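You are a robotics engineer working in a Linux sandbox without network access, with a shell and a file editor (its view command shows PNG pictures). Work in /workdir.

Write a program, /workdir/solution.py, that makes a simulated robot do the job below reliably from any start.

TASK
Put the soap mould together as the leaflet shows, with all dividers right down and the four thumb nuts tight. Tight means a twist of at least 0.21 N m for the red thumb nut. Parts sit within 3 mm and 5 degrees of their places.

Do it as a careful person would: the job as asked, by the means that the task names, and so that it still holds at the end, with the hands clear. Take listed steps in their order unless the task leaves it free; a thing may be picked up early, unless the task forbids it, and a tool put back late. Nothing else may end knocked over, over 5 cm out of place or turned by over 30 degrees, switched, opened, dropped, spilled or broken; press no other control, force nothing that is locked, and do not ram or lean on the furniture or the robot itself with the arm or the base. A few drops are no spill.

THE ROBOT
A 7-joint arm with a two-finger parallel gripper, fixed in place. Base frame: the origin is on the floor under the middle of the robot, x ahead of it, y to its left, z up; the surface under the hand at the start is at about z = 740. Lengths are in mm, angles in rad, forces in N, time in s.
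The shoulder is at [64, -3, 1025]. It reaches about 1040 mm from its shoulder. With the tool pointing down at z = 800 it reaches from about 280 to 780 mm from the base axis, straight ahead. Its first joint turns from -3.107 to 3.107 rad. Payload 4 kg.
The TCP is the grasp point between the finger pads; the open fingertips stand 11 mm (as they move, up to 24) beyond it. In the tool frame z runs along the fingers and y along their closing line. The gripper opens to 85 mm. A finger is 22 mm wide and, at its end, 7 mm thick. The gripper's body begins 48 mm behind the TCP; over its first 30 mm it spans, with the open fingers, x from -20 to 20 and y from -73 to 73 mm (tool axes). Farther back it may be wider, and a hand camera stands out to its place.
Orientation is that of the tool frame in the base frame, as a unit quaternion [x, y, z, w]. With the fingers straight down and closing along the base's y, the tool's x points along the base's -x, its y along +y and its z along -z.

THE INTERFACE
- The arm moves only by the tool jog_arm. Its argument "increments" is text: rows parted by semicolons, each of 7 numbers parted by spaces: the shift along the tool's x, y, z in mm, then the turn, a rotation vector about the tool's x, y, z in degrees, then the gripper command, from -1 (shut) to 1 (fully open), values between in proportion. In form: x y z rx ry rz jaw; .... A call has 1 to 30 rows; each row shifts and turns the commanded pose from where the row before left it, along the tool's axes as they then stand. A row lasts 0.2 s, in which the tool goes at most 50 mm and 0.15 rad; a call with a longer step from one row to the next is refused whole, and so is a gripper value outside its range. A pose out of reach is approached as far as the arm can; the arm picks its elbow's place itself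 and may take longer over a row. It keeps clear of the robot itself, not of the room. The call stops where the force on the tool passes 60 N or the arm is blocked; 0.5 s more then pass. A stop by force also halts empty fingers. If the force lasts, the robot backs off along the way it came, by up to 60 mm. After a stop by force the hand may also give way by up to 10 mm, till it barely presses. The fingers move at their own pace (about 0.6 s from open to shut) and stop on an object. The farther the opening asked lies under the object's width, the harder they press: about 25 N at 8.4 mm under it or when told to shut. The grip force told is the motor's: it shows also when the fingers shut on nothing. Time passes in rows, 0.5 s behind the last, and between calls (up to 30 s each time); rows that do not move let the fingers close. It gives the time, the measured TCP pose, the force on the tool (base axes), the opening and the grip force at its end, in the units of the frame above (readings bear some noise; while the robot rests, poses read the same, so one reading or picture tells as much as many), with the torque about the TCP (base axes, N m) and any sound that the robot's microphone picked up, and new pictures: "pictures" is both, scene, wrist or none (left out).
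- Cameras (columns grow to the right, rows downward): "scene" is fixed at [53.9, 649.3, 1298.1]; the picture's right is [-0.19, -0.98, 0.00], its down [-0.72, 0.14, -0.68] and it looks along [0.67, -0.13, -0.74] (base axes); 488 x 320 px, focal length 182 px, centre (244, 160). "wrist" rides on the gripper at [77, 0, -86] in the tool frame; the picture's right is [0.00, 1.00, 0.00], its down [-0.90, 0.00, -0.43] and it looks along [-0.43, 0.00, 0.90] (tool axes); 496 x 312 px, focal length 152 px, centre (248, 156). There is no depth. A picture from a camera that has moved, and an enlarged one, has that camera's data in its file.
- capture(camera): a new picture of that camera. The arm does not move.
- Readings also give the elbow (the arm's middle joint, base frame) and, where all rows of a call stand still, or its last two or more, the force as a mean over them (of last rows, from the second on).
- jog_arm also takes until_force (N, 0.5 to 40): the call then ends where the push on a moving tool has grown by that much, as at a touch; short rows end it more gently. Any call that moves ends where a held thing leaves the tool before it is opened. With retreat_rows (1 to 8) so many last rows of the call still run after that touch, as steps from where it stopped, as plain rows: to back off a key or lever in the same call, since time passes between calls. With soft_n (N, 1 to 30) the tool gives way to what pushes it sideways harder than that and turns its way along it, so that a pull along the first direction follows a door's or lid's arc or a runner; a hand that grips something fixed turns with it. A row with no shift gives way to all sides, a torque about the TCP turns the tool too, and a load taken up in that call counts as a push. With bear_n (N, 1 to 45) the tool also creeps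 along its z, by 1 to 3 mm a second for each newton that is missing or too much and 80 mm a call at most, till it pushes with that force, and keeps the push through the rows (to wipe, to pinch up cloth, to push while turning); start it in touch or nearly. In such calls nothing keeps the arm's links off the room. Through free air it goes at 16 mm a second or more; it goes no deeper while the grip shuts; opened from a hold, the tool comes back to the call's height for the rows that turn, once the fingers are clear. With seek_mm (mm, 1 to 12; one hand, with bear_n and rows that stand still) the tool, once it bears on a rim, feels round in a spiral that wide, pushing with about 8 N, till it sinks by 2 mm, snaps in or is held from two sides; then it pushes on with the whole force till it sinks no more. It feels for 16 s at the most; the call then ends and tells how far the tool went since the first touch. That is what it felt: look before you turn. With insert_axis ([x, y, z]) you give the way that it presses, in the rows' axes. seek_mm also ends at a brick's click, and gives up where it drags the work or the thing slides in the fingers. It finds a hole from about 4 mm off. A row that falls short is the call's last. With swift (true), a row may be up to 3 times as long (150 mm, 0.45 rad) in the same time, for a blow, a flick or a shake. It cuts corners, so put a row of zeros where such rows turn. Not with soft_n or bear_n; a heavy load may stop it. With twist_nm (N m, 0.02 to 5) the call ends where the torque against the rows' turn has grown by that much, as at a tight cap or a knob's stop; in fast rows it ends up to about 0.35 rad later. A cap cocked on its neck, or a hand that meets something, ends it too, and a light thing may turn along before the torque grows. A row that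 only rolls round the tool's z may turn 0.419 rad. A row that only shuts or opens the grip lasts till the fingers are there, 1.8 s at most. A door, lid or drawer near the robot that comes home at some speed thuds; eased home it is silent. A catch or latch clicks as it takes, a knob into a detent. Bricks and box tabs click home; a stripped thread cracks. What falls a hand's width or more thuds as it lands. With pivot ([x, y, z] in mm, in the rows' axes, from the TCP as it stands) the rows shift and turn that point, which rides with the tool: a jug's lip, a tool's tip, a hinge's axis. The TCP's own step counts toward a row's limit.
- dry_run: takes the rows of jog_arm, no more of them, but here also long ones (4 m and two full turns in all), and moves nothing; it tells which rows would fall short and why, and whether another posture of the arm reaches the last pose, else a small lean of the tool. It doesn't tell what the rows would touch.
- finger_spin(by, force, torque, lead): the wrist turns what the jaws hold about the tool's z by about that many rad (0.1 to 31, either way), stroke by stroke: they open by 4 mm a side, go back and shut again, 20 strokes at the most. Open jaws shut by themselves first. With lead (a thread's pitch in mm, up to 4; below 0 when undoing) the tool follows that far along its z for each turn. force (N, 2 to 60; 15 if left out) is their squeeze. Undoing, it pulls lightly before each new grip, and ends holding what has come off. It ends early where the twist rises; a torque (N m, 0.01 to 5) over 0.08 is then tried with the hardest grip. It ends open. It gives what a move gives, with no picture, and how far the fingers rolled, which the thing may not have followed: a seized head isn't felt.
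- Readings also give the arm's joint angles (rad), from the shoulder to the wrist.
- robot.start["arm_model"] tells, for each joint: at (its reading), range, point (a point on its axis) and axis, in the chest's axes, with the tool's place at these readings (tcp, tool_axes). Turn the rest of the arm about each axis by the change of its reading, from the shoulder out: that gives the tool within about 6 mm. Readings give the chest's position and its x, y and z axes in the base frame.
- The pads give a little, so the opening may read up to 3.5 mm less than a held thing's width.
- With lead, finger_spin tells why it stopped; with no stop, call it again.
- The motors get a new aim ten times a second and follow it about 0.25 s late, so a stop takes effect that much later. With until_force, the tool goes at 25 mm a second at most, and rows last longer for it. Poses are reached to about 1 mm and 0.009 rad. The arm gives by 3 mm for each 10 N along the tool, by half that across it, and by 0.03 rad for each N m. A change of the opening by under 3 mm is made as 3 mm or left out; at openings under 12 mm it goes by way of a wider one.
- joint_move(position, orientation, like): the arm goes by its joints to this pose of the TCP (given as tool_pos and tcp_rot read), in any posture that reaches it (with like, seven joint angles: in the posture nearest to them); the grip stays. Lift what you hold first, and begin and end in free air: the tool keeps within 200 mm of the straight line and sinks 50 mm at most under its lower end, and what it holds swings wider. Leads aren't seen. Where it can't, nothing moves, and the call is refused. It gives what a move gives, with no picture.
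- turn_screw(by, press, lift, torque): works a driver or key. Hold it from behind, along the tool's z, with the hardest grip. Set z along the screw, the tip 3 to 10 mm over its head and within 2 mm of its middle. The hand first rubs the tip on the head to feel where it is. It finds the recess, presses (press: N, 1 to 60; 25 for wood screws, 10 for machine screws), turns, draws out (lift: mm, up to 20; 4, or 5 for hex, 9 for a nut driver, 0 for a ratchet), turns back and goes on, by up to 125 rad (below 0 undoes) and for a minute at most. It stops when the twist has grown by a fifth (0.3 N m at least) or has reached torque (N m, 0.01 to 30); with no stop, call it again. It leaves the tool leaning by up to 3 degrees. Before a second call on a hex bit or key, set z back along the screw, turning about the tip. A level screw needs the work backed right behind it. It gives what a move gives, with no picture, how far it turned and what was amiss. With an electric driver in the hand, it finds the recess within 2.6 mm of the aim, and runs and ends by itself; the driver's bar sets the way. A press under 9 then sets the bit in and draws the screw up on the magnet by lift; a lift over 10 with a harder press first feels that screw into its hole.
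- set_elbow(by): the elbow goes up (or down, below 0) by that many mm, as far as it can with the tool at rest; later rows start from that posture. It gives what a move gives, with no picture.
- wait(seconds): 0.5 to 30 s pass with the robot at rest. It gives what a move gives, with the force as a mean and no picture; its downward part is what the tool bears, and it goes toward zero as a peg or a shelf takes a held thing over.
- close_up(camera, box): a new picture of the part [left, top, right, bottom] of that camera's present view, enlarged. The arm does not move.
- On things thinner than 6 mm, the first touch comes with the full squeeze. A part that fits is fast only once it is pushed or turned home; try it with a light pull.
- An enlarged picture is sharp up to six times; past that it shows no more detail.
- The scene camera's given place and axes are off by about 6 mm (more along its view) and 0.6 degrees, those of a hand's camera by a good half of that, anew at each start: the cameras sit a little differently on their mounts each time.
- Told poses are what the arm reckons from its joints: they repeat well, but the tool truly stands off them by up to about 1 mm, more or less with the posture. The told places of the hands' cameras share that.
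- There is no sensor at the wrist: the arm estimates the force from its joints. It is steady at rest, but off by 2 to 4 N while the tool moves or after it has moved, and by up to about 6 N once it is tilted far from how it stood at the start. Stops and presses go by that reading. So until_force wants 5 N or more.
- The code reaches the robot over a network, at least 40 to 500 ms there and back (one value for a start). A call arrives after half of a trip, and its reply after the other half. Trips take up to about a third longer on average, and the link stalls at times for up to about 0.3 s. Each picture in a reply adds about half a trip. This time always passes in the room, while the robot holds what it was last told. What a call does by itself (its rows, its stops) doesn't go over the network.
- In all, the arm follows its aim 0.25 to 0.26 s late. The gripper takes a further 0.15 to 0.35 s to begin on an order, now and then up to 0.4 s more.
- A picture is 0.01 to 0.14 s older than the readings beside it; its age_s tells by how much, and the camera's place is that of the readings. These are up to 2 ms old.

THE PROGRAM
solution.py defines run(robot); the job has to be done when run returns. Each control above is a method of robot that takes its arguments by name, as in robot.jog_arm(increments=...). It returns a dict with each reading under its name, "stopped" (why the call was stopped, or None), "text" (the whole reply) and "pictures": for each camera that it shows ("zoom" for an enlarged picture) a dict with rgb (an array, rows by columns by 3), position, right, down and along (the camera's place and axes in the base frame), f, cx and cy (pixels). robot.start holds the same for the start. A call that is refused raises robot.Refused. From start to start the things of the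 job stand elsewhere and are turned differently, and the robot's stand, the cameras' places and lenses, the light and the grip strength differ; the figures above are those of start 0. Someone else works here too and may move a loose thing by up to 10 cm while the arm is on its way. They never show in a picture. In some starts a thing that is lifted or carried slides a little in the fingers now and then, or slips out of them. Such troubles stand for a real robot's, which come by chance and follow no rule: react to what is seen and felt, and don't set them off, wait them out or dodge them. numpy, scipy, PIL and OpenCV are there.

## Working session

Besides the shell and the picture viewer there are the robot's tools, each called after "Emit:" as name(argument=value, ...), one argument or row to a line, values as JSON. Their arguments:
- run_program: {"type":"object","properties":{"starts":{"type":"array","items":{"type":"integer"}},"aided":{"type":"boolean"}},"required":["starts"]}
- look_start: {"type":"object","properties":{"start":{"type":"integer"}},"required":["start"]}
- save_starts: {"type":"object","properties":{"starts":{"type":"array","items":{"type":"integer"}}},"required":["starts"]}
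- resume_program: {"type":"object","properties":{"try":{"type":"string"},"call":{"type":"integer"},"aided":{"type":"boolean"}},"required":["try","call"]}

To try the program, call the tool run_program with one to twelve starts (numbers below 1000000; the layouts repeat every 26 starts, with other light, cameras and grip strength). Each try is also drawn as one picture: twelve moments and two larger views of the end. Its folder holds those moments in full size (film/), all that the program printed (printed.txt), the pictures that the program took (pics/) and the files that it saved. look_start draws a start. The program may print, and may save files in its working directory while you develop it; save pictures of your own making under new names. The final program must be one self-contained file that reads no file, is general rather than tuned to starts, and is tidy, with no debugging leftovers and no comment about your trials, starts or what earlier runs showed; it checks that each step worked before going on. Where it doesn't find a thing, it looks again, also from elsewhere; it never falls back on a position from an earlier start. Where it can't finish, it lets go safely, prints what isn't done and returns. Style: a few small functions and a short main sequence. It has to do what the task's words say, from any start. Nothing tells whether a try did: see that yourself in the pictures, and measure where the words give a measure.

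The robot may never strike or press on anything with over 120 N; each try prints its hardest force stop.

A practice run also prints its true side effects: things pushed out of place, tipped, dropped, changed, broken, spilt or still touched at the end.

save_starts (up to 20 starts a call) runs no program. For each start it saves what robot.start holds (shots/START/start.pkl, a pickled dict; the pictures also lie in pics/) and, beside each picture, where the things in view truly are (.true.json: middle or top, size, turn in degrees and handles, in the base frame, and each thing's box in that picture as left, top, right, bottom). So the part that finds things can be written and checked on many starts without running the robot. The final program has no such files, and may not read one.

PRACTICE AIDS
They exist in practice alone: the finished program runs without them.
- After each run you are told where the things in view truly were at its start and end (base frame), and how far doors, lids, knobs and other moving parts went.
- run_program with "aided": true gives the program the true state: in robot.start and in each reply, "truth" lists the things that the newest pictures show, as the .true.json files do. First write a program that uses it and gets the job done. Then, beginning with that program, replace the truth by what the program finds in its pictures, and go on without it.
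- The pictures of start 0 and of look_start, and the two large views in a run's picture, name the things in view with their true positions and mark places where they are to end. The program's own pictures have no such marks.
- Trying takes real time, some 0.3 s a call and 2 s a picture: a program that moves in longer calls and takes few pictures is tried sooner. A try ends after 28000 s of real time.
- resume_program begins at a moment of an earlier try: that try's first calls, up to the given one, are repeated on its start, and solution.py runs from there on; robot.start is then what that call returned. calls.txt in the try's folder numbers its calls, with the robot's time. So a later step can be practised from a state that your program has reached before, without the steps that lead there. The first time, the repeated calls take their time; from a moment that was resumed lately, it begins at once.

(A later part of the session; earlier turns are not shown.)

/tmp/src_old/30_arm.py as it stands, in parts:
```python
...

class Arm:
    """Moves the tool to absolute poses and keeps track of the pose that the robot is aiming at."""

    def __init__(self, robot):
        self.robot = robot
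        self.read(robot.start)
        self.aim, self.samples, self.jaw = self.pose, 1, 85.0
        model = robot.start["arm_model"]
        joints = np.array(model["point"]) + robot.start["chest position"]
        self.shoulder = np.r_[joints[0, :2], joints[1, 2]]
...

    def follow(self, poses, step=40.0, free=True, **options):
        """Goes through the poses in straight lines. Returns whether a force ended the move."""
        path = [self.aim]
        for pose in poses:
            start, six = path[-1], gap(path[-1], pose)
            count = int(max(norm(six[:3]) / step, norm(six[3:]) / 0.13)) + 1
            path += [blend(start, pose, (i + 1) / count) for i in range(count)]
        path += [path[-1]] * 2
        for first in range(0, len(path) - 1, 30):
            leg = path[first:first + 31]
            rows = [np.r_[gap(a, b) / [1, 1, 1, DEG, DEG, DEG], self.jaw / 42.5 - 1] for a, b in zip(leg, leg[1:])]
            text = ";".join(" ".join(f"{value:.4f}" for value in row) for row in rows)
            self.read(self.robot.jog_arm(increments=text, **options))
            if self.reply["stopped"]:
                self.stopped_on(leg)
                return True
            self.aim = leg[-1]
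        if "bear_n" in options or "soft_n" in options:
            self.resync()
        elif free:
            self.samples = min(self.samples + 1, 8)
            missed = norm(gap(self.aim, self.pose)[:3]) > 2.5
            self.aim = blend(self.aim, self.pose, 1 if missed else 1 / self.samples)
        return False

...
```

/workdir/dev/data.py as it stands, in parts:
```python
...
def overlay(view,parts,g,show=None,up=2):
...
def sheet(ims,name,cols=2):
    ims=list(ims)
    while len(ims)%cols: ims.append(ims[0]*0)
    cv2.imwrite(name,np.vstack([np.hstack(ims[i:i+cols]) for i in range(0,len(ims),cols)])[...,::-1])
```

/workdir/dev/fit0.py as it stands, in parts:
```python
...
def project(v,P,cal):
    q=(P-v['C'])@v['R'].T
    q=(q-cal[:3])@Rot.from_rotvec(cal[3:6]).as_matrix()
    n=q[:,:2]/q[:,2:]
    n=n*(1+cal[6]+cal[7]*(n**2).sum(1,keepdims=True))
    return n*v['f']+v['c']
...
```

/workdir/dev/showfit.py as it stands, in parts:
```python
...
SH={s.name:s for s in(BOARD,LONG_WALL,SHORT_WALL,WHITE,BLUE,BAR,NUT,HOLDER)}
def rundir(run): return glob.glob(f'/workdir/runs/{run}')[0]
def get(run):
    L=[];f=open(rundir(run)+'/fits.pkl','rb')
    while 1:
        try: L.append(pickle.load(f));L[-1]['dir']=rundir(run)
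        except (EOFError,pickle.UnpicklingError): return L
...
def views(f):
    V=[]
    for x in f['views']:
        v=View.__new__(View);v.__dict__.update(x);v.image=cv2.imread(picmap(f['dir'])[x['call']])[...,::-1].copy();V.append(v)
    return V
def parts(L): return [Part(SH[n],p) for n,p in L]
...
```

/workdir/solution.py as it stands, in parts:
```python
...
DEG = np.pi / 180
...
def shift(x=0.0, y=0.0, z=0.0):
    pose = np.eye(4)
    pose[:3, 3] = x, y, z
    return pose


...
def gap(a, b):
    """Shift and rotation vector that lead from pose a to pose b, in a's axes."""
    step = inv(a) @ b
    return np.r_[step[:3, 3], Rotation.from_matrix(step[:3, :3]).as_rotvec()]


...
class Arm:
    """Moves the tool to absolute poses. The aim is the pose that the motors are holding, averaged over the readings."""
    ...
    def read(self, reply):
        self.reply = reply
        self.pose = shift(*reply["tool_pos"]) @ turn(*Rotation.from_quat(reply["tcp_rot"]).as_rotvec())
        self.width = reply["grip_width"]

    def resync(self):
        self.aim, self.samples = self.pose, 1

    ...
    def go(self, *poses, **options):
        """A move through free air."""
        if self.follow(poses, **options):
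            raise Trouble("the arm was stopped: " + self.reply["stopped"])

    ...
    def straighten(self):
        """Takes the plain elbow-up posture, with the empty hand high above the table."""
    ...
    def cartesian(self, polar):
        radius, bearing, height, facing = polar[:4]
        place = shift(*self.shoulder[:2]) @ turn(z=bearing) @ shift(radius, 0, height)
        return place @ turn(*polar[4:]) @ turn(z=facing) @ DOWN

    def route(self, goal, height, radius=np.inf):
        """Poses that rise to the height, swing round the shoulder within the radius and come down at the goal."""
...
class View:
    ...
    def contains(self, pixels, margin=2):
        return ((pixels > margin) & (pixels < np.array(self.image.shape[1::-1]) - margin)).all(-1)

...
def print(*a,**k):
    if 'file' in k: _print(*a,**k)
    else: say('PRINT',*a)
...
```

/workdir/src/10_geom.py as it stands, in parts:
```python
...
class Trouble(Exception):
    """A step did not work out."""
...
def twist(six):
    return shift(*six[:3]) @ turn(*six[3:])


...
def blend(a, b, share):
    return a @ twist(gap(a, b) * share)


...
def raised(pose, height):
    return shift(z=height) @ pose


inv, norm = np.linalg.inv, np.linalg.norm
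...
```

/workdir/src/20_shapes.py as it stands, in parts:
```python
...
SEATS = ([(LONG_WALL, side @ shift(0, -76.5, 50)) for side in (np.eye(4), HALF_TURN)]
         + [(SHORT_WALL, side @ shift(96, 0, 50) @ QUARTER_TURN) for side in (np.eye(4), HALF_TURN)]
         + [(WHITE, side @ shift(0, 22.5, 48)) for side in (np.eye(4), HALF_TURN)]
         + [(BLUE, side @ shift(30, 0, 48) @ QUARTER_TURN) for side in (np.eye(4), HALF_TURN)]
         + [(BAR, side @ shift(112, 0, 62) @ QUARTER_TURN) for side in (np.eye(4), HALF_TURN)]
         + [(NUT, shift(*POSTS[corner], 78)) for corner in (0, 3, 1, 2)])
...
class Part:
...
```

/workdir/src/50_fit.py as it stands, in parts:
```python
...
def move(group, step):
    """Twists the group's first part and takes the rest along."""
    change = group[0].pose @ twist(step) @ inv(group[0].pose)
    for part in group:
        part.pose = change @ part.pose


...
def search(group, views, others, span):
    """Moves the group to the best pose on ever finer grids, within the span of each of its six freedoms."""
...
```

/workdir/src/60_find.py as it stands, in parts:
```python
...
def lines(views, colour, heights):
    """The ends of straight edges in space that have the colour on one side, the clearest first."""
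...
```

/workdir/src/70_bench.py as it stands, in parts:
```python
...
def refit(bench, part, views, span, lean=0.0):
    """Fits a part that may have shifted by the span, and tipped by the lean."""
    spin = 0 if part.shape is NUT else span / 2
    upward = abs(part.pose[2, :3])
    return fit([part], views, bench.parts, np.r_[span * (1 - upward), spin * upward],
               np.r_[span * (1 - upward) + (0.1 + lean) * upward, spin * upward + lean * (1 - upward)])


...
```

```bash
cd /workdir; for s in 1 4 6 11 15 25; do echo == $s; grep -B14 "PLACED" runs/019_start$s/log.txt | grep -E "feel|PLACED" | awk '/feel/{l=$0} /PLACED/{sub(/.*\} /,"",l); print $4,$5,$7,"|",l,"|",$(NF-1),$NF}' | cut -c1-150 | head -12; done
```

```text
== 1
0 long True | False left [ 0.08  0.14 -0.59] [-0.26 -0.03  0.19] F [-1.5, 0.4, 0.0] w 18.0 | [760.0, 810.0]
1 long True | False left [0.56 0.13 0.24] [ 0.1   0.04 -0.21] F [-0.4, -0.2, -0.8] w 18.0 | [760.0, 810.0]
2 short False | False left [-1.52 -0.63 -2.8 ] [ 0.22 -0.04  0.07] F [1.2, -0.6, 2.7] w 12.1 | [760.0, 810.0]
2 short True | False left [ 0.34  0.83 -1.74] [-0.03  0.1  -0.05] F [-1.2, -1.3, 1.7] w 12.1 | [760.0, 810.0]
3 short False | False left [-0.26  0.37 -3.22] [-0.    0.19 -0.07] F [-3.8, 2.7, 3.6] w 12.1 | [760.0, 810.0]
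3 short True | False left [-0.49  0.27 -1.74] [-0.06 -0.03  0.09] F [-0.3, -0.8, 1.4] w 12.1 | [760.0, 810.0]
4 white False | False left [-0.02  0.01 -3.29] [-0.17 -0.07  0.09] F [0.6, -0.7, 2.4] w 4.0 | [760.0, 808.0]
4 white True | False left [ 0.23 -1.1  -1.01] [0.12 0.05 0.11] F [-0.9, 0.1, 1.2] w 4.0 | [760.0, 808.0]
5 white False | False left [ 0.08  0.17 -3.07] [0.08 0.08 0.09] F [-1.3, 0.9, 0.1] w 4.0 | [760.0, 808.0]
5 white True | False left [ 0.88  0.27 -0.66] [ 0.22 -0.01 -0.11] F [-1.2, -0.8, 2.2] w 4.0 | [760.0, 808.0]
6 blue True | False left [ 0.56  0.45 -1.1 ] [ 0.06 -0.16  0.05] F [-1.1, -0.3, 0.4] w 4.0 | [760.0, 808.0]
7 blue False | False left [-0.28  0.46 -2.83] [ 0.2  -0.04  0.05] F [1.2, -0.8, 2.0] w 4.0 | [760.0, 808.0]
== 4
0 long True | False left [-0.27 -0.06  0.4 ] [0.01 0.09 0.09] F [0.1, 0.4, -1.2] w 18.1 | [760.0, 810.0]
1 long True | False left [-0.1   0.04  0.22] [ 0.01  0.07 -0.03] F [-0.3, -0.6, -1.4] w 18.1 | [760.0, 810.0]
2 short True | False left [-0.24  0.51 -1.31] [-0.11  0.15 -0.04] F [-0.5, 0.2, -0.1] w 12.0 | [760.0, 810.0]
3 short True | False left [-0.13 -0.67 -2.36] [0.01 0.   0.01] F [0.2, -0.6, 0.8] w 12.0 | [760.0, 810.0]
4 white True | False left [-0.75 -0.22  0.56] [-0.23  0.03  0.01] F [0.4, 1.4, 2.4] w 4.0 | [760.0, 808.0]
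5 white False | False left [ 0.24  0.64 -2.25] [ 0.    0.08 -0.12] F [-0.2, 0.2, -0.4] w 4.0 | [760.0, 808.0]
5 white False | False left [-0.38  0.22 -1.22] [-0.02  0.17 -0.02] F [-0.5, -1.6, 3.5] w 4.0 | [760.0, 857.0]
5 white False | False left [-0.51  0.85 -2.17] [ 0.07  0.12 -0.02] F [0.4, 1.4, -0.5] w 4.0 | [760.0, 808.0]
5 white True | False left [ 0.32  0.39 -1.26] [-0.09 -0.03  0.12] F [0.8, 0.1, -0.3] w 4.0 | [760.0, 808.0]
6 blue True | False left [-0.1   0.71 -1.15] [ 0.1  -0.16  0.15] F [0.4, 0.5, -0.5] w 4.0 | [760.0, 808.0]
7 blue False | False left [-0.22 -0.16 -2.96] [-0.06  0.65 -0.19] F [-3.7, 1.7, -0.1] w 4.0 | [760.0, 808.0]
7 blue False | True left [-0.82  0.34 -5.31] [-0.11  0.44  0.14] F [0.6, 1.2, -0.4] w 4.0 | [760.0, 808.0]
== 6
0 long True | False left [-0.62  0.13  0.52] [-0.08 -0.04  0.03] F [0.0, 1.6, -0.6] w 18.0 | [760.0, 810.0]
1 long True | False left [-0.32 -0.3   0.18] [ 0.16  0.08 -0.12] F [1.2, -1.1, 0.9] w 18.0 | [760.0, 810.0]
2 short True | False left [-0.48 -0.19 -2.25] [-0.23  0.15  0.12] F [2.8, 0.5, 0.9] w 12.0 | [760.0, 810.0]
3 short True | False left [-1.84 -0.46 -0.37] [ 0.04  0.11 -0.22] F [-0.7, 0.8, 0.1] w 12.0 | [760.0, 810.0]
4 white False | False left [-0.93 -0.29 -2.5 ] [ 0.15  0.34 -0.15] F [1.8, 0.8, 0.4] w 4.0 | [760.0, 808.0]
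4 white False | False left [-0.34 -0.78 -1.44] [-0.11  0.11  0.36] F [2.1, -1.5, 1.7] w 4.0 | [760.0, 808.0]
4 white False | False left [-0.08  0.44 -1.86] [-0.07 -0.05 -0.06] F [-0.6, 0.0, 0.5] w 4.0 | [760.0, 808.0]
4 white False | True left [-0.15  0.03 -6.22] [0.11 0.29 0.14] F [2.4, -1.7, 0.4] w 4.0 | [760.0, 857.0]
4 white False | False left [ 0.19 -0.98 -2.75] [ 0.15 -0.26 -0.21] F [0.4, -1.2, 1.8] w 4.0 | [760.0, 808.0]
4 white False | True left [-0.26  0.2  -4.83] [-0.   -0.4   0.17] F [0.2, 1.4, 1.6] w 4.0 | [760.0, 857.0]
4 white False | True left [-0.    1.91 -5.76] [-0.1  -0.17  0.12] F [0.5, -3.4, 1.9] w 4.0 | [760.0, 857.0]
== 11
0 long True | False left [ 0.02  0.17 -1.27] [-0.1  -0.14 -0.12] F [1.5, -1.0, -0.2] w 17.9 | [760.0, 810.0]
1 long True | False left [-0.05  0.55 -0.53] [ 0.   -0.04 -0.22] F [2.2, -1.1, 1.4] w 17.9 | [760.0, 810.0]
2 short True | False left [ 0.22 -0.17 -1.66] [-0.2  -0.11  0.08] F [3.4, -1.1, 3.0] w 12.0 | [760.0, 810.0]
3 short True | False left [ 0.28  0.12 -2.3 ] [-0.01  0.09  0.1 ] F [2.6, -0.8, 1.7] w 12.0 | [760.0, 810.0]
4 white False | False left [-0.48 -0.08 -2.1 ] [-0.04  0.1  -0.35] F [1.0, -0.1, 0.2] w 3.9 | [760.0, 808.0]
4 white False | False left [-0.49 -0.3  -2.19] [-0.32  0.06 -0.02] F [2.0, -0.5, 1.0] w 3.9 | [760.0, 808.0]
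4 white False | False left [-0.42 -0.37 -2.07] [ 0.11 -0.39 -0.24] F [3.1, -1.3, 0.6] w 3.9 | [760.0, 808.0]
4 white False | False left [ 0.31 -1.34 -2.41] [ 0.11  0.12 -0.18] F [0.7, -1.5, 0.8] w 3.9 | [760.0, 808.0]
4 white True | False left [-0.37  0.07 -1.47] [-0.   -0.13  0.05] F [2.1, -0.1, 1.7] w 3.9 | [760.0, 808.0]
5 white False | False left [-0.88 -0.09 -1.72] [ 0.13  0.04 -0.05] F [1.3, 0.0, 2.4] w 3.9 | [760.0, 808.0]
5 white False | False left [ 0.12 -0.05 -2.7 ] [-0.08 -0.09  0.28] F [0.7, -2.5, 0.2] w 3.9 | [760.0, 808.0]
== 15
0 long True | False left [-0.09  0.49 -1.29] [0.07 0.1  0.03] F [0.8, 2.0, -0.4] w 17.9 | [760.0, 810.0]
1 long True | False left [ 0.61  0.45 -0.65] [-0.14 -0.12  0.14] F [-0.7, 1.6, 0.7] w 17.9 | [760.0, 810.0]
2 short False | False left [ 0.44 -0.47 -2.99] [-0.01  0.2   0.24] F [0.1, 2.3, 0.1] w 12.0 | [760.0, 810.0]
2 short True | False left [ 0.5  -0.02 -1.77] [ 0.04 -0.09 -0.35] F [-0.3, 1.2, 2.8] w 12.0 | [760.0, 810.0]
3 short True | False left [-0.12 -0.79 -2.18] [ 0.03 -0.16 -0.31] F [0.4, 1.5, 1.8] w 12.0 | [760.0, 810.0]
4 white False | False left [ 0.87 -0.13 -1.7 ] [ 0.16 -0.02 -0.05] F [0.3, 1.9, 1.0] w 4.0 | [760.0, 808.0]
4 white False | False left [-0.27  0.02 -2.09] [-0.05 -0.22 -0.01] F [-2.7, 2.3, 4.1] w 4.0 | [760.0, 808.0]
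4 white False | False left [ 0.02 -0.57 -3.98] [-0.05 -0.31 -0.15] F [1.3, -1.6, 5.9] w 4.0 | [760.0, 808.0]
4 white True | False left [-0.53 -0.05 -1.65] [-0.1   0.24  0.01] F [-0.2, 1.4, 2.3] w 4.0 | [760.0, 808.0]
5 white False | False left [ 0.87  0.11 -1.22] [-0.1  -0.05  0.09] F [-1.8, -0.5, 1.8] w 4.0 | [760.0, 808.0]
5 white False | False left [-0.46  0.7  -2.47] [-0.03 -0.04  0.15] F [0.2, 1.4, 1.5] w 4.0 | [760.0, 808.0]
5 white False | False left [ 0.63 -0.11 -1.39] [ 0.26 -0.13  0.15] F [-0.6, 2.9, 3.1] w 4.0 | [760.0, 808.0]
== 25
0 long True | False left [ 0.68 -0.42 -0.23] [-0.01  0.16 -0.12] F [-0.7, -0.2, -4.1] w 18.0 | [760.0, 810.0]
1 long True | False left [-0.01  0.14 -1.47] [ 0.02 -0.21 -0.35] F [-0.3, -0.8, -2.6] w 18.0 | [760.0, 810.0]
2 short True | False left [-0.63 -0.9  -2.34] [-0.02  0.25 -0.02] F [-0.3, -1.1, -2.2] w 12.0 | [760.0, 810.0]
3 short True | False left [-1.15 -0.72 -1.1 ] [-0.    0.05 -0.01] F [-0.8, -0.5, -2.4] w 12.0 | [760.0, 810.0]
4 white True | False left [-0.61 -0.81 -0.96] [ 0.34 -0.04  0.46] F [0.0, -1.2, -1.2] w 4.0 | [760.0, 808.0]
5 white True | False left [-0.07 -0.9  -1.4 ] [ 0.1  -0.08 -0.08] F [0.4, -0.5, -1.3] w 4.0 | [760.0, 808.0]
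6 blue True | False left [ 0.2   0.36 -0.36] [ 0.19 -0.02  0.2 ] F [-0.8, -0.9, 2.3] w 4.0 | [760.0, 808.0]
7 blue True | False left [-0.33 -0.45 -1.33] [-0.04 -0.02 -0.03] F [-0.2, -0.6, -1.5] w 4.0 | [760.0, 808.0]
8 clamp True | False left [-1.09  0.23 -0.14] [-0.02  0.09  0.06] F [-0.5, -0.6, -2.5] w 36.0 | [810.0, 822.0]
9 clamp True | False left [-0.55  0.27  0.03] [ 0.43 -0.05 -0.11] F [-2.1, 0.4, -4.8] w 36.0 | [810.0, 822.0]
10 thumb True | True left [0.45 0.09 0.95] [-0.01  0.02 -0.26] F [0.2, 0.2, -1.7] w 27.6 | [822.0, 838.0]
11 thumb False | False left [0.35 0.32 1.3 ] [-0.12  0.02 -0.31] F [-0.6, -0.3, -5.2] w 28.0 | [822.0, 838.0]
```

```bash
cd /workdir; sed -n 270,278p runs/019_start11/calls.txt | cut -c1-420; sed -n 80,95p /tmp/src_old/30_arm.py; grep -A1 -m1 "EVENT short" runs/019_start11/log.txt | head -c 600; grep -A4 -m1 "EVENT short" runs/019_start11/log.txt | tail -3
```

```text
270 423.7 s close_up
271 425.5 s jog_arm
272 427.4 s jog_arm
273 430.0 s jog_arm
274 433.7 s jog_arm
275 436.5 s jog_arm
276 440.4 s jog_arm
277 441.8 s jog_arm
278 443.9 s jog_arm
        """A move through free air."""
        if self.follow(poses, **options):
            raise Trouble("the arm was stopped: " + self.reply["stopped"])

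    def feel(self, *poses, force=7.0, step=3.0):
        """A slow move that ends at a touch. Returns whether it touched."""
        return self.follow(poses, step, free=False, until_force=force)

    def grip(self, opening):
        self.jaw = float(np.clip(opening, 0, 85))
        self.read(self.robot.jog_arm(increments=f"0 0 0 0 0 0 {self.jaw / 42.5 - 1:.4f}"))

    def straighten(self):
        """Takes the plain elbow-up posture, with the empty hand high above the table."""
        bearing, facing = self.bearing(self.pose[:3, 3]), np.clip(self.reply["joint angles"][6], -2.2, 2.2)
        for radius, height in ((380, 1090), (330, 1150), (450, 1120)):
[369 c230] EVENT short [ 0.6 -0.3  3.1 -0.   0.1  0.1] [0.454, 0.876, -0.838, 1.463, 0.689, 1.117, -0.45]  1.117, -0.45]
elbow: [350.9, 133.0, 1297.8]
joints allow a turn about the tool's z of: [3.84, -3.84]
chest position: [0.1, 0.1, 1024.9]
chest axes: [[1.0, 0.0, 0.0], [0.0, 1.0, 0.0], [0.0, 0.0, 1.0]]
```

```bash
cd /workdir; cp solution.py /tmp/sol_dev.py; cat src/10* src/20* src/30* > solution.py; cat >> solution.py <<'E'

np.set_printoptions(suppress=True,linewidth=200,precision=1)
def run(robot):
    arm=Arm(robot);arm.straighten()
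    def test(name,rows,n,**k):
        arm.resync();arm.go(*arm.route(arm.cartesian([520,0.3,1100,0.5,0,0,0]),1000));aim=arm.aim;E=[];t0=arm.reply['time_s']
        for i in range(n):
            arm.read(robot.jog_arm(increments=';'.join(f'0 0 {z} 0 0 0 1' for z in rows),**k));aim=aim@shift(z=sum(rows));E.append(arm.pose[:3,3]-aim[:3,3])
        print(name,'%.1fs'%((arm.reply['time_s']-t0)/n));print(np.array(E).T)
    test('free',[1.25]*8+[0,0],14)
    test('guard',[1.25]*8+[0,0],14,until_force=6)
    test('guard nozero',[1.25]*8,14,until_force=6)
    test('guard 4 zero',[1.25]*8+[0]*5,14,until_force=6)
    test('guard fast',[5]*2+[0,0],14,until_force=6)
    test('zero',[0,0],14)
    test('zero guard',[0,0],14,until_force=6)
E
```

```text
(no output)
```

Emit:
run_program(
  starts=[11],
  aided=true,
)

```text
start 11: the program ran to its end; ended at 236 s after 107 calls; force stops 0; side effects: none; picture: runs/020_start11/film.png
truly, at the start (base frame, mm): soap mould board middle [466.0, 360.0, 788.0], turned -35.0 degrees; long mould wall middle [264.0, 672.0, 765.0], turned -48.0 degrees; short mould wall middle [249.0, 520.0, 765.0], turned -46.0 degrees; long mould wall middle [245.0, 589.0, 765.0], turned -39.0 degrees; short mould wall middle [157.0, 491.0, 765.0], turned -39.0 degrees; white divider middle [690.0, 140.0, 772.0], turned -74.0 degrees; blue divider middle [617.0, 119.0, 772.0], turned -74.0 degrees; clamp bar middle [184.0, 380.0, 746.0], turned -40.0 degrees; white divider middle [726.0, 151.0, 772.0], turned -74.0 degrees; blue divider middle [653.0, 130.0, 772.0], turned -74.0 degrees; clamp bar middle [829.0, 264.0, 746.0], turned -48.0 degrees; red thumb nut middle [230.0, 244.0, 748.0], turned -100.0 degrees;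 red thumb nut middle [335.0, 257.0, 748.0], turned 19.0 degrees; red thumb nut middle [312.0, 203.0, 748.0], turned 93.0 degrees; red thumb nut middle [477.0, 121.0, 748.0], turned 159.0 degrees
truly, at the end (base frame, mm): soap mould board middle [466.0, 360.0, 788.0], turned -35.0 degrees; long mould wall middle [264.0, 672.0, 765.0], turned -48.0 degrees; short mould wall middle [249.0, 520.0, 765.0], turned -46.0 degrees; long mould wall middle [245.0, 589.0, 765.0], turned -39.0 degrees; short mould wall middle [157.0, 491.0, 765.0], turned -39.0 degrees; white divider middle [690.0, 140.0, 772.0], turned -74.0 degrees; blue divider middle [617.0, 119.0, 772.0], turned -74.0 degrees; clamp bar middle [184.0, 380.0, 746.0], turned -40.0 degrees; white divider middle [726.0, 151.0, 772.0], turned -74.0 degrees; blue divider middle [653.0, 130.0, 772.0], turned -74.0 degrees; clamp bar middle [829.0, 264.0, 746.0], turned -48.0 degrees; red thumb nut middle [230.0, 244.0, 748.0], turned -100.0 degrees; red thumb nut middle [335.0, 257.0, 748.0], turned 19.0 degrees; red thumb nut middle [312.0, 203.0, 748.0], turned 93.0 degrees; red thumb nut middle [477.0, 121.0, 748.0], turned 159.0 degrees; divider holder middle [672.0, 135.0, 751.0], turned -74.0 degrees
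free 2.7s
[[ 0.3  0.2  0.4  0.3  0.3  0.1 -0.3 -0.2  0.2  0.3  0.2  0.4  0.3 -0. ]
 [ 0.   0.2 -0.2 -0.2 -0.   0.1  0.1 -0.4  0.1 -0.1  0.1 -0.1 -0.3 -0.3]
 [ 0.   0.2  1.1  2.   2.   2.4  2.4  2.5  3.3  3.6  4.   4.1  4.7  4.7]]
guard 2.8s
[[ 0.1  0.1  0.2  0.9  0.4  0.2  0.5  0.3  0.6  0.5  0.4  0.5  0.5  0.7]
 [-0.3 -0.1 -0.1  0.1  0.1  0.  -0.6 -0.5 -0.4 -0.3 -0.2  0.  -0.1 -0.2]
 [ 0.6  1.1  1.   1.5  1.8  2.2  3.   3.2  3.3  4.1  4.2  4.5  5.3  5.6]]
guard nozero 2.3s
[[-0.3 -0.1 -0.2 -0.1 -0.3 -0.  -0.6 -0.4 -0.1 -0.3 -0.3 -0.5 -0.6 -0.3]
 [ 0.2 -0.1  0.   0.   0.   0.3  0.4  0.3  0.6  0.8 -0.1  0.1 -0.   0.9]
 [ 0.3  0.6  1.   0.7  1.8  1.6  3.1  2.9  3.7  3.9  4.   4.6  4.9  5.4]]
guard 4 zero 3.3s
[[ 0.5  0.5  0.3  0.2 -0.1  0.4 -0.1  0.1  0.1  0.5  0.3  0.5  0.  -0.3]
 [-0.7 -0.6 -0.3 -0.2 -0.7 -0.7 -0.6 -0.3 -0.1  0.  -0.3 -0.1 -0.1 -0.5]
 [ 0.6  0.3  1.3  1.1  1.4  2.6  3.1  2.7  3.4  3.7  4.   4.4  5.2  5.6]]
guard fast 1.5s
[[ 0.2  0.2  0.3  0.4  0.3  0.4 -0.2 -0.3  0.2  0.6  0.5  0.4  0.  -0.1]
 [ 0.2  0.1  0.3  0.3 -0.4 -0.1  0.1  0.2  0.1  0.4  0.1 -0.2  0.1 -0.1]
 [ 0.2 -0.1 -0.  -0.  -0.8 -0.3 -0.7 -0.3 -0.  -0.1 -0.2 -0.4 -0.2 -0.3]]
zero 1.1s
[[ 0.1  0.1  0.1  0.   0.1  0.1  0.1  0.1  0.1  0.1  0.1  0.1  0.   0.1]
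 [ 0.2  0.2  0.2  0.2  0.2  0.2  0.2  0.2  0.2  0.2  0.2  0.2  0.2  0.2]
 [-0.2 -0.1 -0.1 -0.1 -0.1 -0.1 -0.1 -0.1 -0.1 -0.1 -0.1 -0.1 -0.1 -0.1]]
zero guard 1.1s
[[ 0.1  0.1  0.1  0.1  0.1  0.1  0.1  0.1  0.1  0.1  0.1  0.1  0.1  0.1]
 [ 0.2  0.2  0.2  0.2  0.2  0.2  0.2  0.2  0.2  0.2  0.2  0.2  0.2  0.2]
 [-0.  -0.  -0.  -0.  -0.  -0.  -0.  -0.  -0.  -0.  -0.  -0.  -0.  -0. ]]
```

```bash
cd /workdir; cat src/10* src/20* src/30* > solution.py; cat >> solution.py <<'E'

def run(robot):
    arm=Arm(robot);arm.straighten()
    arm.go(*arm.route(arm.cartesian([520,0.3,1000,0.5,0,0,0]),1000))
    for axis,vals in((2,(.04,-.06,.14,-.16,.26,-1.25,1.33)),(0,(.04,-.14,.26)),(5,(.004,.04,-.06,.14,-.16,.26,-1.25,1.33)),(4,(.04,-.14,.26))):
        out=[]
        for v in vals:
            p=arm.pose;row=[0]*6;row[axis]=v;n=1 if abs(v)>1 else 3
            for i in range(n): arm.read(robot.jog_arm(increments=';'.join([' '.join(map(str,row+[1]))]*28+['0 0 0 0 0 0 1']*2)))
            out.append((v,round(float(gap(p,arm.pose)[axis]/(DEG if axis>2 else 1)/28/n),3)))
        print(axis,out)
E
```

```text
(no output)
```

Emit:
run_program(
  starts=[11],
  aided=true,
)

```text
start 11: the program ran to its end; ended at 385 s after 58 calls; force stops 0; side effects: none; picture: runs/021_start11/film.png
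truly, at the start (base frame, mm): soap mould board middle [466.0, 360.0, 788.0], turned -35.0 degrees; long mould wall middle [264.0, 672.0, 765.0], turned -48.0 degrees; short mould wall middle [249.0, 520.0, 765.0], turned -46.0 degrees; long mould wall middle [245.0, 589.0, 765.0], turned -39.0 degrees; short mould wall middle [157.0, 491.0, 765.0], turned -39.0 degrees; white divider middle [690.0, 140.0, 772.0], turned -74.0 degrees; blue divider middle [617.0, 119.0, 772.0], turned -74.0 degrees; clamp bar middle [184.0, 380.0, 746.0], turned -40.0 degrees; white divider middle [726.0, 151.0, 772.0], turned -74.0 degrees; blue divider middle [653.0, 130.0, 772.0], turned -74.0 degrees; clamp bar middle [829.0, 264.0, 746.0], turned -48.0 degrees; red thumb nut middle [230.0, 244.0, 748.0], turned -100.0 degrees; red thumb nut middle [335.0, 257.0, 748.0], turned 19.0 degrees; red thumb nut middle [312.0, 203.0, 748.0], turned 93.0 degrees; red thumb nut middle [477.0, 121.0, 748.0], turned 159.0 degrees
truly, at the end (base frame, mm): soap mould board middle [466.0, 360.0, 788.0], turned -35.0 degrees; long mould wall middle [264.0, 672.0, 765.0], turned -48.0 degrees; short mould wall middle [249.0, 520.0, 765.0], turned -46.0 degrees; long mould wall middle [245.0, 589.0, 765.0], turned -39.0 degrees; short mould wall middle [157.0, 491.0, 765.0], turned -39.0 degrees; white divider middle [690.0, 140.0, 772.0], turned -74.0 degrees; blue divider middle [617.0, 119.0, 772.0], turned -74.0 degrees; clamp bar middle [184.0, 380.0, 746.0], turned -40.0 degrees; white divider middle [726.0, 151.0, 772.0], turned -74.0 degrees; blue divider middle [653.0, 130.0, 772.0], turned -74.0 degrees; clamp bar middle [829.0, 264.0, 746.0], turned -48.0 degrees; red thumb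 nut middle [230.0, 244.0, 748.0], turned -100.0 degrees; red thumb nut middle [335.0, 257.0, 748.0], turned 19.0 degrees; red thumb nut middle [312.0, 203.0, 748.0], turned 93.0 degrees; red thumb nut middle [477.0, 121.0, 748.0], turned 159.0 degrees; divider holder middle [672.0, 135.0, 751.0], turned -74.0 degrees
2 [(0.04, 0.0), (-0.06, -0.099), (0.14, 0.095), (-0.16, -0.192), (0.26, 0.298), (-1.25, -1.196), (1.33, 1.289)]
0 [(0.04, -0.0), (-0.14, -0.103), (0.26, 0.305)]
5 [(0.004, -0.0), (0.04, 0.041), (-0.06, -0.059), (0.14, 0.139), (-0.16, -0.156), (0.26, 0.257), (-1.25, -1.245), (1.33, 1.32)]
4 [(0.04, 0.039), (-0.14, -0.14), (0.26, 0.258)]
```

```bash
cd /workdir; python - <<'E'
s=open('src/30_arm.py').read()
a=s.index('    def follow(');b=s.index('    def go(')
s=s[:a]+'''    def send(self, poses, **options):
        """One call with a row for each pose. What a row loses by rounding, the next one makes up for."""
        leg, rows = [self.aim], []
        for pose in poses:
            row = gap(leg[-1], pose) / ROW_UNITS
            row = np.r_[row[:3].round(1), row[3:].round(2)]
            leg.append(leg[-1] @ twist(row * ROW_UNITS))
            rows.append(" ".join(f"{value:.2f}" for value in row) + f" {self.jaw / 42.5 - 1:.4f}")
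        self.read(self.robot.jog_arm(increments=";".join(rows), **options))
        self.aim, stopped = leg[-1], self.reply["stopped"]
        if stopped:
            passed = [blend(a, b, share) for a, b in zip(leg, leg[1:]) for share in np.linspace(0, 1, 21)]
            self.aim = min(passed, key=lambda pose: norm(gap(pose, self.pose) * [1, 1, 1, 50, 50, 50]))
            if "as much as was asked" not in stopped:
                self.resync()
        if self.width < self.gripped - 2.5:
            raise Trouble("the part slipped out of the fingers")
        return stopped

    def follow(self, poses, step=40.0, **options):
        """Goes through the poses in straight lines. Returns whether a force ended the move."""
        path = []
        for start, end in zip([self.aim, *poses], poses):
            six = gap(start, end)
            count = int(max(norm(six[:3]) / step, norm(six[3:]) / 0.13)) + 1
            path += [blend(start, end, (i + 1) / count) for i in range(count)]
        path += [path[-1]] * 2
        stopped = any(self.send(path[first:first + 30], **options) for first in range(0, len(path), 30))
        if norm(gap(self.aim, self.pose)[:3]) > 2.5:
            self.resync()
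        elif not stopped and not options:
            self.samples = min(self.samples + 1, 8)
            self.aim = blend(self.aim, self.pose, 1 / self.samples)
        return stopped

'''+s[b:]
s=s.replace('''
class Arm:''','''
ROW_UNITS = np.array([1, 1, 1, DEG, DEG, DEG])


class Arm:''')
open('src/30_arm.py','w').write(s)
E
awk '/PART 10/{n++} n>=1' runs/019_start1/log.txt | grep -E "PART|PLACED|spin|EVENT|fit.*nut|HOLD" | cut -c1-210 | head -30; awk '/PART 10/{n++} n>=1' runs/019_start4/log.txt | grep -E "PLACED|spin" | cut -c1-200
```

```text
[1326 c1005] PART 10 thumb nut
[1332 c1007]   fit 358 thumb nut q0.91 [-0.61 -0.24 -0.    0.    0.    0.  ] n 1
[1339 c1011]   fit 359 thumb nut q0.91 [ 0.14  0.17 -0.    0.    0.    0.  ] n 1
[1345 c1017]   fit 360 thumb nut q0.59 [-0.04 -0.04 -0.03  0.   -0.   -0.  ] n 3
[1358 c1023]   HOLD 361 thumb nut changed [ 0. -0.  0. -0. -0.  0.] true-est [ 0.69  0.45 -0.72] (0, [872.0, 888.0])
[1362 c1029]   HOLD 363 thumb nut changed [-0.  0.  0. -0.  0. -0.] true-est [ 0.87  0.04 -1.52] (0, [847.0, 864.0])
[1436 c1036]   spin [355.8, 364.7, 854.0] [0.01, 0.08, -0.07] fingers rolled: 17.802 | strokes: 6
[1495 c1037]   spin [355.6, 364.5, 852.4] [0.14, 0.04, 0.0] fingers rolled: 12.566 | strokes: 5
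[1572 c1038]   spin [355.2, 364.8, 851.3] [0.03, 0.16, 0.01] fingers rolled: 12.793 | strokes: 7 | stopped: the twist at the wrist rose to the torque asked for
[1581 c1050]   fit 377 thumb nut q0.52 [ 0.93  0.05 -1.36  0.45 -0.49 -0.  ] n 8
[1581 c1050] PLACED 10 thumb nut False [ 0.04  1.66  2.08  0.67 -1.31 -6.19] [822.0, 838.0]
[1581 c1050] EVENT placed 10 thumb nut False [ 0.   1.7  2.1  0.7 -1.3 -6.2]
[1581 c1050] PART 10 thumb nut
[1588 c1052]   fit 378 thumb nut q0.86 [-0.22  0.12 -0.01  0.    0.    0.  ] n 1
[1596 c1056]   fit 379 thumb nut q0.64 [ 1.06  0.28 -0.01 -0.   -0.    0.  ] n 1
[1602 c1062]   fit 380 thumb nut q0.46 [ 0.35 -0.15 -0.    0.    0.   -0.  ] n 3
[1605 c1063] EVENT short [ 3.  -0.5 -2.9 -1.2  0.3 -0.6] [0.738, 0.581, -0.236, 1.67, 0.176, 0.923, 0.564] lbow: [234.0, 149.9, 1376.8]
[1608 c1064] EVENT short [-2.4 -1.8  3.5  1.   0.6  0.3] [0.606, 0.564, -0.443, 1.658, 0.297, 0.969, 1.309] lbow: [247.0, 121.9, 1381.9]
[1608 c1067]   HOLD 381 thumb nut changed [ 0.05 -0.   -6.03  0.    2.8   0.  ] true-est [-0.96 -0.76 -1.23] (10, [866.0, 887.0])
[1608 c1067] EVENT hold thumb nut changed [ 0.  -6.   2.8] err [-1.  -0.8 -1.2]
[1608 c1069] EVENT trouble 10 the board is not where it was
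[1615 c1074]   HOLD 383 thumb nut changed [ 0.73  0.   -8.81 -0.   -8.   -0.  ] true-est [-3.39 -1.59 -7.31] (15, [877.0, 900.0])
[1615 c1074] EVENT hold thumb nut changed [ 0.7 -8.8 -8. ] err [-3.4 -1.6 -7.3]
[1664 c1118] EVENT STOPPED the board is not to be seen
[1456 c1153]   spin [463.1, -62.5, 851.6] [-0.19, 0.22, 0.06] fingers rolled: 17.977 | strokes: 6
[1530 c1154]   spin [462.5, -62.4, 848.2] [-0.12, 0.25, 0.08] fingers rolled: 15.708 | strokes: 6
[1568 c1155]   spin [462.1, -61.9, 847.1] [-0.02, 0.26, 0.09] fingers rolled: 4.503 | strokes: 4 | stopped: the twist at the wrist rose to the torque asked for
[1577 c1167] PLACED 10 thumb nut True [-0.34 -0.15 -0.31  0.19 -0.94  3.57] [822.0, 838.0]
[1680 c1200]   spin [599.6, -297.1, 849.3] [-0.09, 0.26, 0.13] fingers rolled: 17.453 | strokes: 6
[1739 c1201]   spin [599.4, -296.7, 847.2] [-0.17, 0.37, 0.02] fingers rolled: 12.392 | strokes: 5
[1800 c1202]   spin [599.9, -296.9, 845.5] [-0.33, 0.13, 0.1] fingers rolled: 8.046 | strokes: 6 | stopped: the twist at the wrist rose to the torque asked for
[1811 c1214] PLACED 11 thumb nut True [ 0.04  0.85 -0.8  -0.33 -0.77 -3.44] [822.0, 838.0]
[1914 c1244]   spin [615.8, -72.5, 848.9] [-0.18, 0.03, 0.08] fingers rolled: 17.453 | strokes: 6
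[1974 c1245]   spin [616.1, -72.5, 847.2] [-0.07, 0.25, 0.18] fingers rolled: 12.566 | strokes: 5
[2033 c1246]   spin [614.9, -72.2, 846.3] [-0.02, 0.12, 0.09] fingers rolled: 10.472 | strokes: 6
[2060 c1247]   spin [611.8, -69.7, 846.2] [-0.02, 0.16, 0.0] fingers rolled: 1.641 | strokes: 3 | stopped: the twist at the wrist rose to the torque asked for
[2072 c1259] PLACED 12 thumb nut True [ 0.12  0.49 -0.44 -2.95 -4.1  -2.66] [822.0, 838.0]
[2173 c1291]   spin [447.4, -285.1, 851.8] [-0.1, 0.36, 0.09] fingers rolled: 17.802 | strokes: 6
[2233 c1292]   spin [447.2, -285.3, 851.0] [0.03, 0.33, 0.16] fingers rolled: 12.566 | strokes: 5
[2292 c1293]   spin [447.4, -286.0, 850.4] [-0.14, 0.34, 0.19] fingers rolled: 12.566 | strokes: 5
[2314 c1294]   spin [447.4, -285.7, 850.3] [-0.07, 0.27, 0.02] fingers rolled: 0.367 | strokes: 2 | stopped: the twist at the wrist rose to the torque asked for
[2324 c1306] PLACED 13 thumb nut True [-0.1   0.39  0.43  0.86  0.87 -0.21] [822.0, 838.0]
```

```bash
cd /workdir/dev; cat > crop.py <<'E'
from showfit import *
# crop.py UP HALF RUN idx... : crops round the fitted part
up,half=int(sys.argv[1]),int(sys.argv[2]);ims=[]
for a in sys.argv[3:]:
    if '_' in a: L=get(a);continue
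    f=L[int(a.rstrip('b'))];p=Part(SH[f['shape']],f['p0' if 'b' in a else 'p1']);O=parts(f['others'])
    for v in views(f):
        c=v.project(p.middle)[0]
        if v.contains(c):
            im=cv2.copyMakeBorder(overlay(v,O+[p],globals(),[p],up),*[half*up]*4,0);x,y=(c*up).astype(int);ims.append(im[y:y+2*half*up,x:x+2*half*up])
sheet(ims,'/workdir/v1.png',min(len(ims),1600//(2*half*up)))
E
grep -E "fit .*nut.* n (8|9|1.|6|7)$" ../runs/019_start4/log.txt ../runs/019_start25/log.txt| tail -7; python crop.py 3 60 019_start1 377 378 379
```

```text
../runs/019_start4/log.txt:[1577 c1167]   fit 441 thumb nut q0.81 [ 0.38  0.12  0.02  0.54 -0.92 -0.  ] n 8
../runs/019_start4/log.txt:[1811 c1214]   fit 462 thumb nut q0.42 [ 0.87  0.59  0.13 -0.22 -0.3   0.  ] n 8
../runs/019_start4/log.txt:[2072 c1259]   fit 484 thumb nut q0.44 [ 0.65  0.32  0.29  0.22  0.46 -0.  ] n 8
../runs/019_start4/log.txt:[2324 c1306]   fit 506 thumb nut q0.36 [ 0.01 -0.06 -0.01  0.   -0.    0.  ] n 8
../runs/019_start4/log.txt:[2324 c1306]   fit 507 thumb nut q0.81 [ 0.87  0.45 -2.66  0.74  0.97  0.  ] n 8
../runs/019_start25/log.txt:[1084 c643]   fit 228 thumb nut q0.85 [ 0.46  0.01 -0.09  0.36 -0.92 -0.  ] n 8
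../runs/019_start25/log.txt:[1316 c691]   fit 249 thumb nut q0.55 [ 1.02  1.39 -0.5   0.23 -0.63 -0.  ] n 8
```

View /workdir/v1.png

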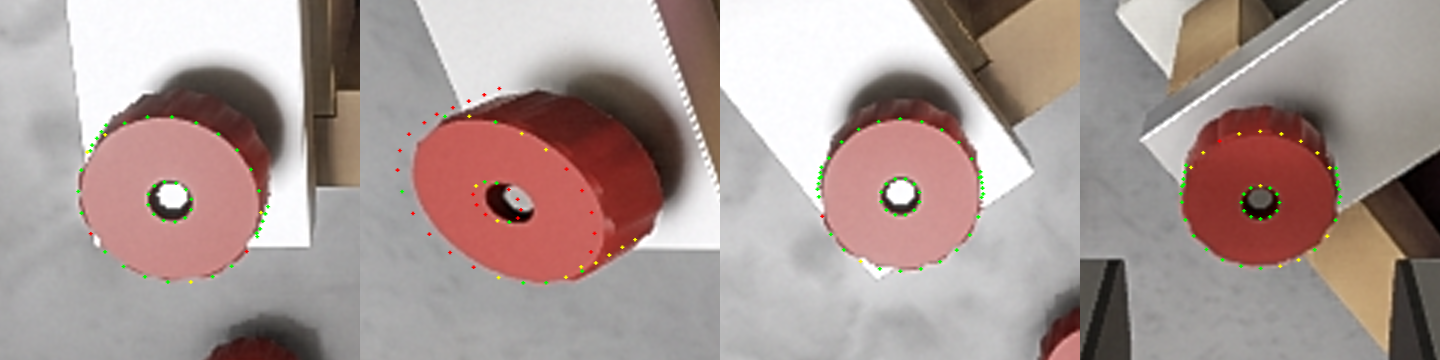

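```bash
cd /workdir/dev; cat > r1.py <<'E'
from showfit import *
import re,types
for run in sys.argv[1:]:
    L=get(run);lines=open(rundir(run)+'/log.txt').read().split('\n');seen=set()
    for k,l in enumerate(lines):
        m=re.search(r'PLACED (\d+) ',l)
        if not m or m[1] in seen: continue
        seen.add(m[1]);f=L[int(re.search(r'fit (\d+)',lines[k-1])[1])];O=parts(f['others']);V=views(f);shape,seat=SEATS[int(m[1])]
        p=Part(shape,None);b=types.SimpleNamespace(parts=O+[p]);out=[]
        for h in(-6,-3,0,3,6):
            p.pose=raised(O[0].pose@seat,h);q=refit(b,p,V,1.5,lean=1);out.append('%.2f/%4.1f'%(q,(inv(O[0].pose@seat)@p.pose)[2,3]))
        print(m[1],shape.name[:5],*out,l[-14:])
E
python r1.py 019_start4 019_start1
```

```text
0 long  0.54/-1.9 0.86/-0.0 0.87/ 0.0 0.87/ 0.1 0.87/ 0.1 [760.0, 810.0]
1 long  0.40/-4.9 0.80/-0.4 0.80/-0.1 0.69/ 0.1 0.43/ 4.8 [760.0, 810.0]
2 short 0.62/-5.9 0.61/-3.8 0.72/ 0.4 0.70/ 1.6 0.51/ 5.1 [760.0, 810.0]
3 short 0.57/-5.9 0.73/ 0.1 0.74/ 0.2 0.69/ 0.3 0.42/ 6.4 [760.0, 810.0]
4 white 0.43/-6.9 0.68/-1.4 0.89/ 0.1 0.59/ 2.1 0.53/ 5.0 [760.0, 808.0]
5 white 0.36/-5.8 0.61/-2.4 0.42/ 0.2 0.50/ 2.1 0.27/ 5.6 [760.0, 808.0]
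6 blue  0.25/-6.3 0.87/ 0.1 0.86/ 0.1 0.18/ 0.1 0.27/ 6.3 [760.0, 808.0]
7 blue  0.50/-6.4 0.53/-0.3 0.53/-0.2 0.58/-0.1 0.17/ 5.7 [760.0, 808.0]
8 clamp 0.40/-4.8 0.74/-1.6 0.82/-0.2 0.55/ 1.8 0.43/ 5.4 [810.0, 822.0]
9 clamp 0.31/-6.0 0.61/-0.7 0.80/ 0.3 0.82/ 0.4 0.34/ 4.9 [810.0, 822.0]
10 thumb 0.50/-4.3 0.78/-0.6 0.83/-0.3 0.86/-0.1 0.31/ 4.8 [822.0, 838.0]
11 thumb 0.22/-5.2 0.40/-2.4 0.50/ 0.2 0.36/ 2.6 0.29/ 6.0 [822.0, 838.0]
12 thumb 0.25/-6.6 0.27/-2.2 0.45/ 0.0 0.45/ 1.2 0.31/ 6.0 [822.0, 838.0]
13 thumb 0.50/-5.5 0.54/-2.5 0.83/ 0.1 0.81/ 0.5 0.31/ 4.7 [822.0, 838.0]
0 long  0.71/-1.0 0.91/ 0.0 0.91/ 0.1 0.91/ 0.1 0.56/ 1.2 [760.0, 810.0]
1 long  0.54/-3.5 0.71/-0.5 0.82/-0.1 0.76/ 0.0 0.41/ 5.2 [760.0, 810.0]
2 short 0.56/-5.4 0.63/-2.0 0.85/ 0.3 0.76/ 1.5 0.54/ 5.9 [760.0, 810.0]
3 short 0.57/-5.9 0.56/-3.6 0.72/ 0.0 0.58/ 1.7 0.65/ 4.9 [760.0, 810.0]
4 white 0.51/-5.6 0.78/-1.0 0.83/-0.2 0.55/ 3.5 0.46/ 5.1 [760.0, 808.0]
5 white 0.31/-6.6 0.75/-1.2 0.90/ 0.1 0.55/ 2.2 0.46/ 5.3 [760.0, 808.0]
6 blue  0.20/-5.8 0.71/-0.9 0.55/ 0.3 0.71/ 0.3 0.62/ 6.2 [760.0, 808.0]
7 blue  0.33/-6.3 0.73/-0.5 0.64/-0.4 0.43/ 2.0 0.50/ 5.4 [760.0, 808.0]
8 clamp 0.40/-6.2 0.79/-2.4 0.87/-0.1 0.61/ 2.0 0.34/ 4.5 [810.0, 822.0]
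9 clamp 0.35/-5.4 0.69/-2.0 0.83/-0.2 0.63/ 1.5 0.32/ 5.5 [810.0, 822.0]
10 thumb 0.63/-4.7 0.87/-0.7 0.86/-0.4 0.80/ 0.0 0.19/ 6.1 [822.0, 838.0]
```

```bash
cd /workdir/dev; grep -B1 -m1 "PLACED 5" ../runs/019_start4/log.txt | cut -c1-100; python crop.py 3 60 019_start4 462 484; cp ../v1.png ../v2.png; python showfit.py 1 019_start4 $(grep -B1 -m1 "PLACED 5" ../runs/019_start4/log.txt | head -1 | awk '{print $4}'); python -c "
import cv2,numpy as np
a=cv2.imread('../v1.png');b=cv2.imread('../v2.png');w=max(a.shape[1],b.shape[1]);p=lambda i:cv2.copyMakeBorder(i,0,0,0,w-i.shape[1],0)
cv2.imwrite('../v1.png',np.vstack([p(a),p(b)]))"
```

```text
[457 c337]   fit 110 white divider q0.42 [ 0.13 -0.43 -0.61 -0.33 -0.06 -0.1 ] n 8
[457 c337] PLACED 5 white divider False [-0.17 -0.34  2.07 -0.32 -0.14 -0.36] [760.0, 808.0]
```

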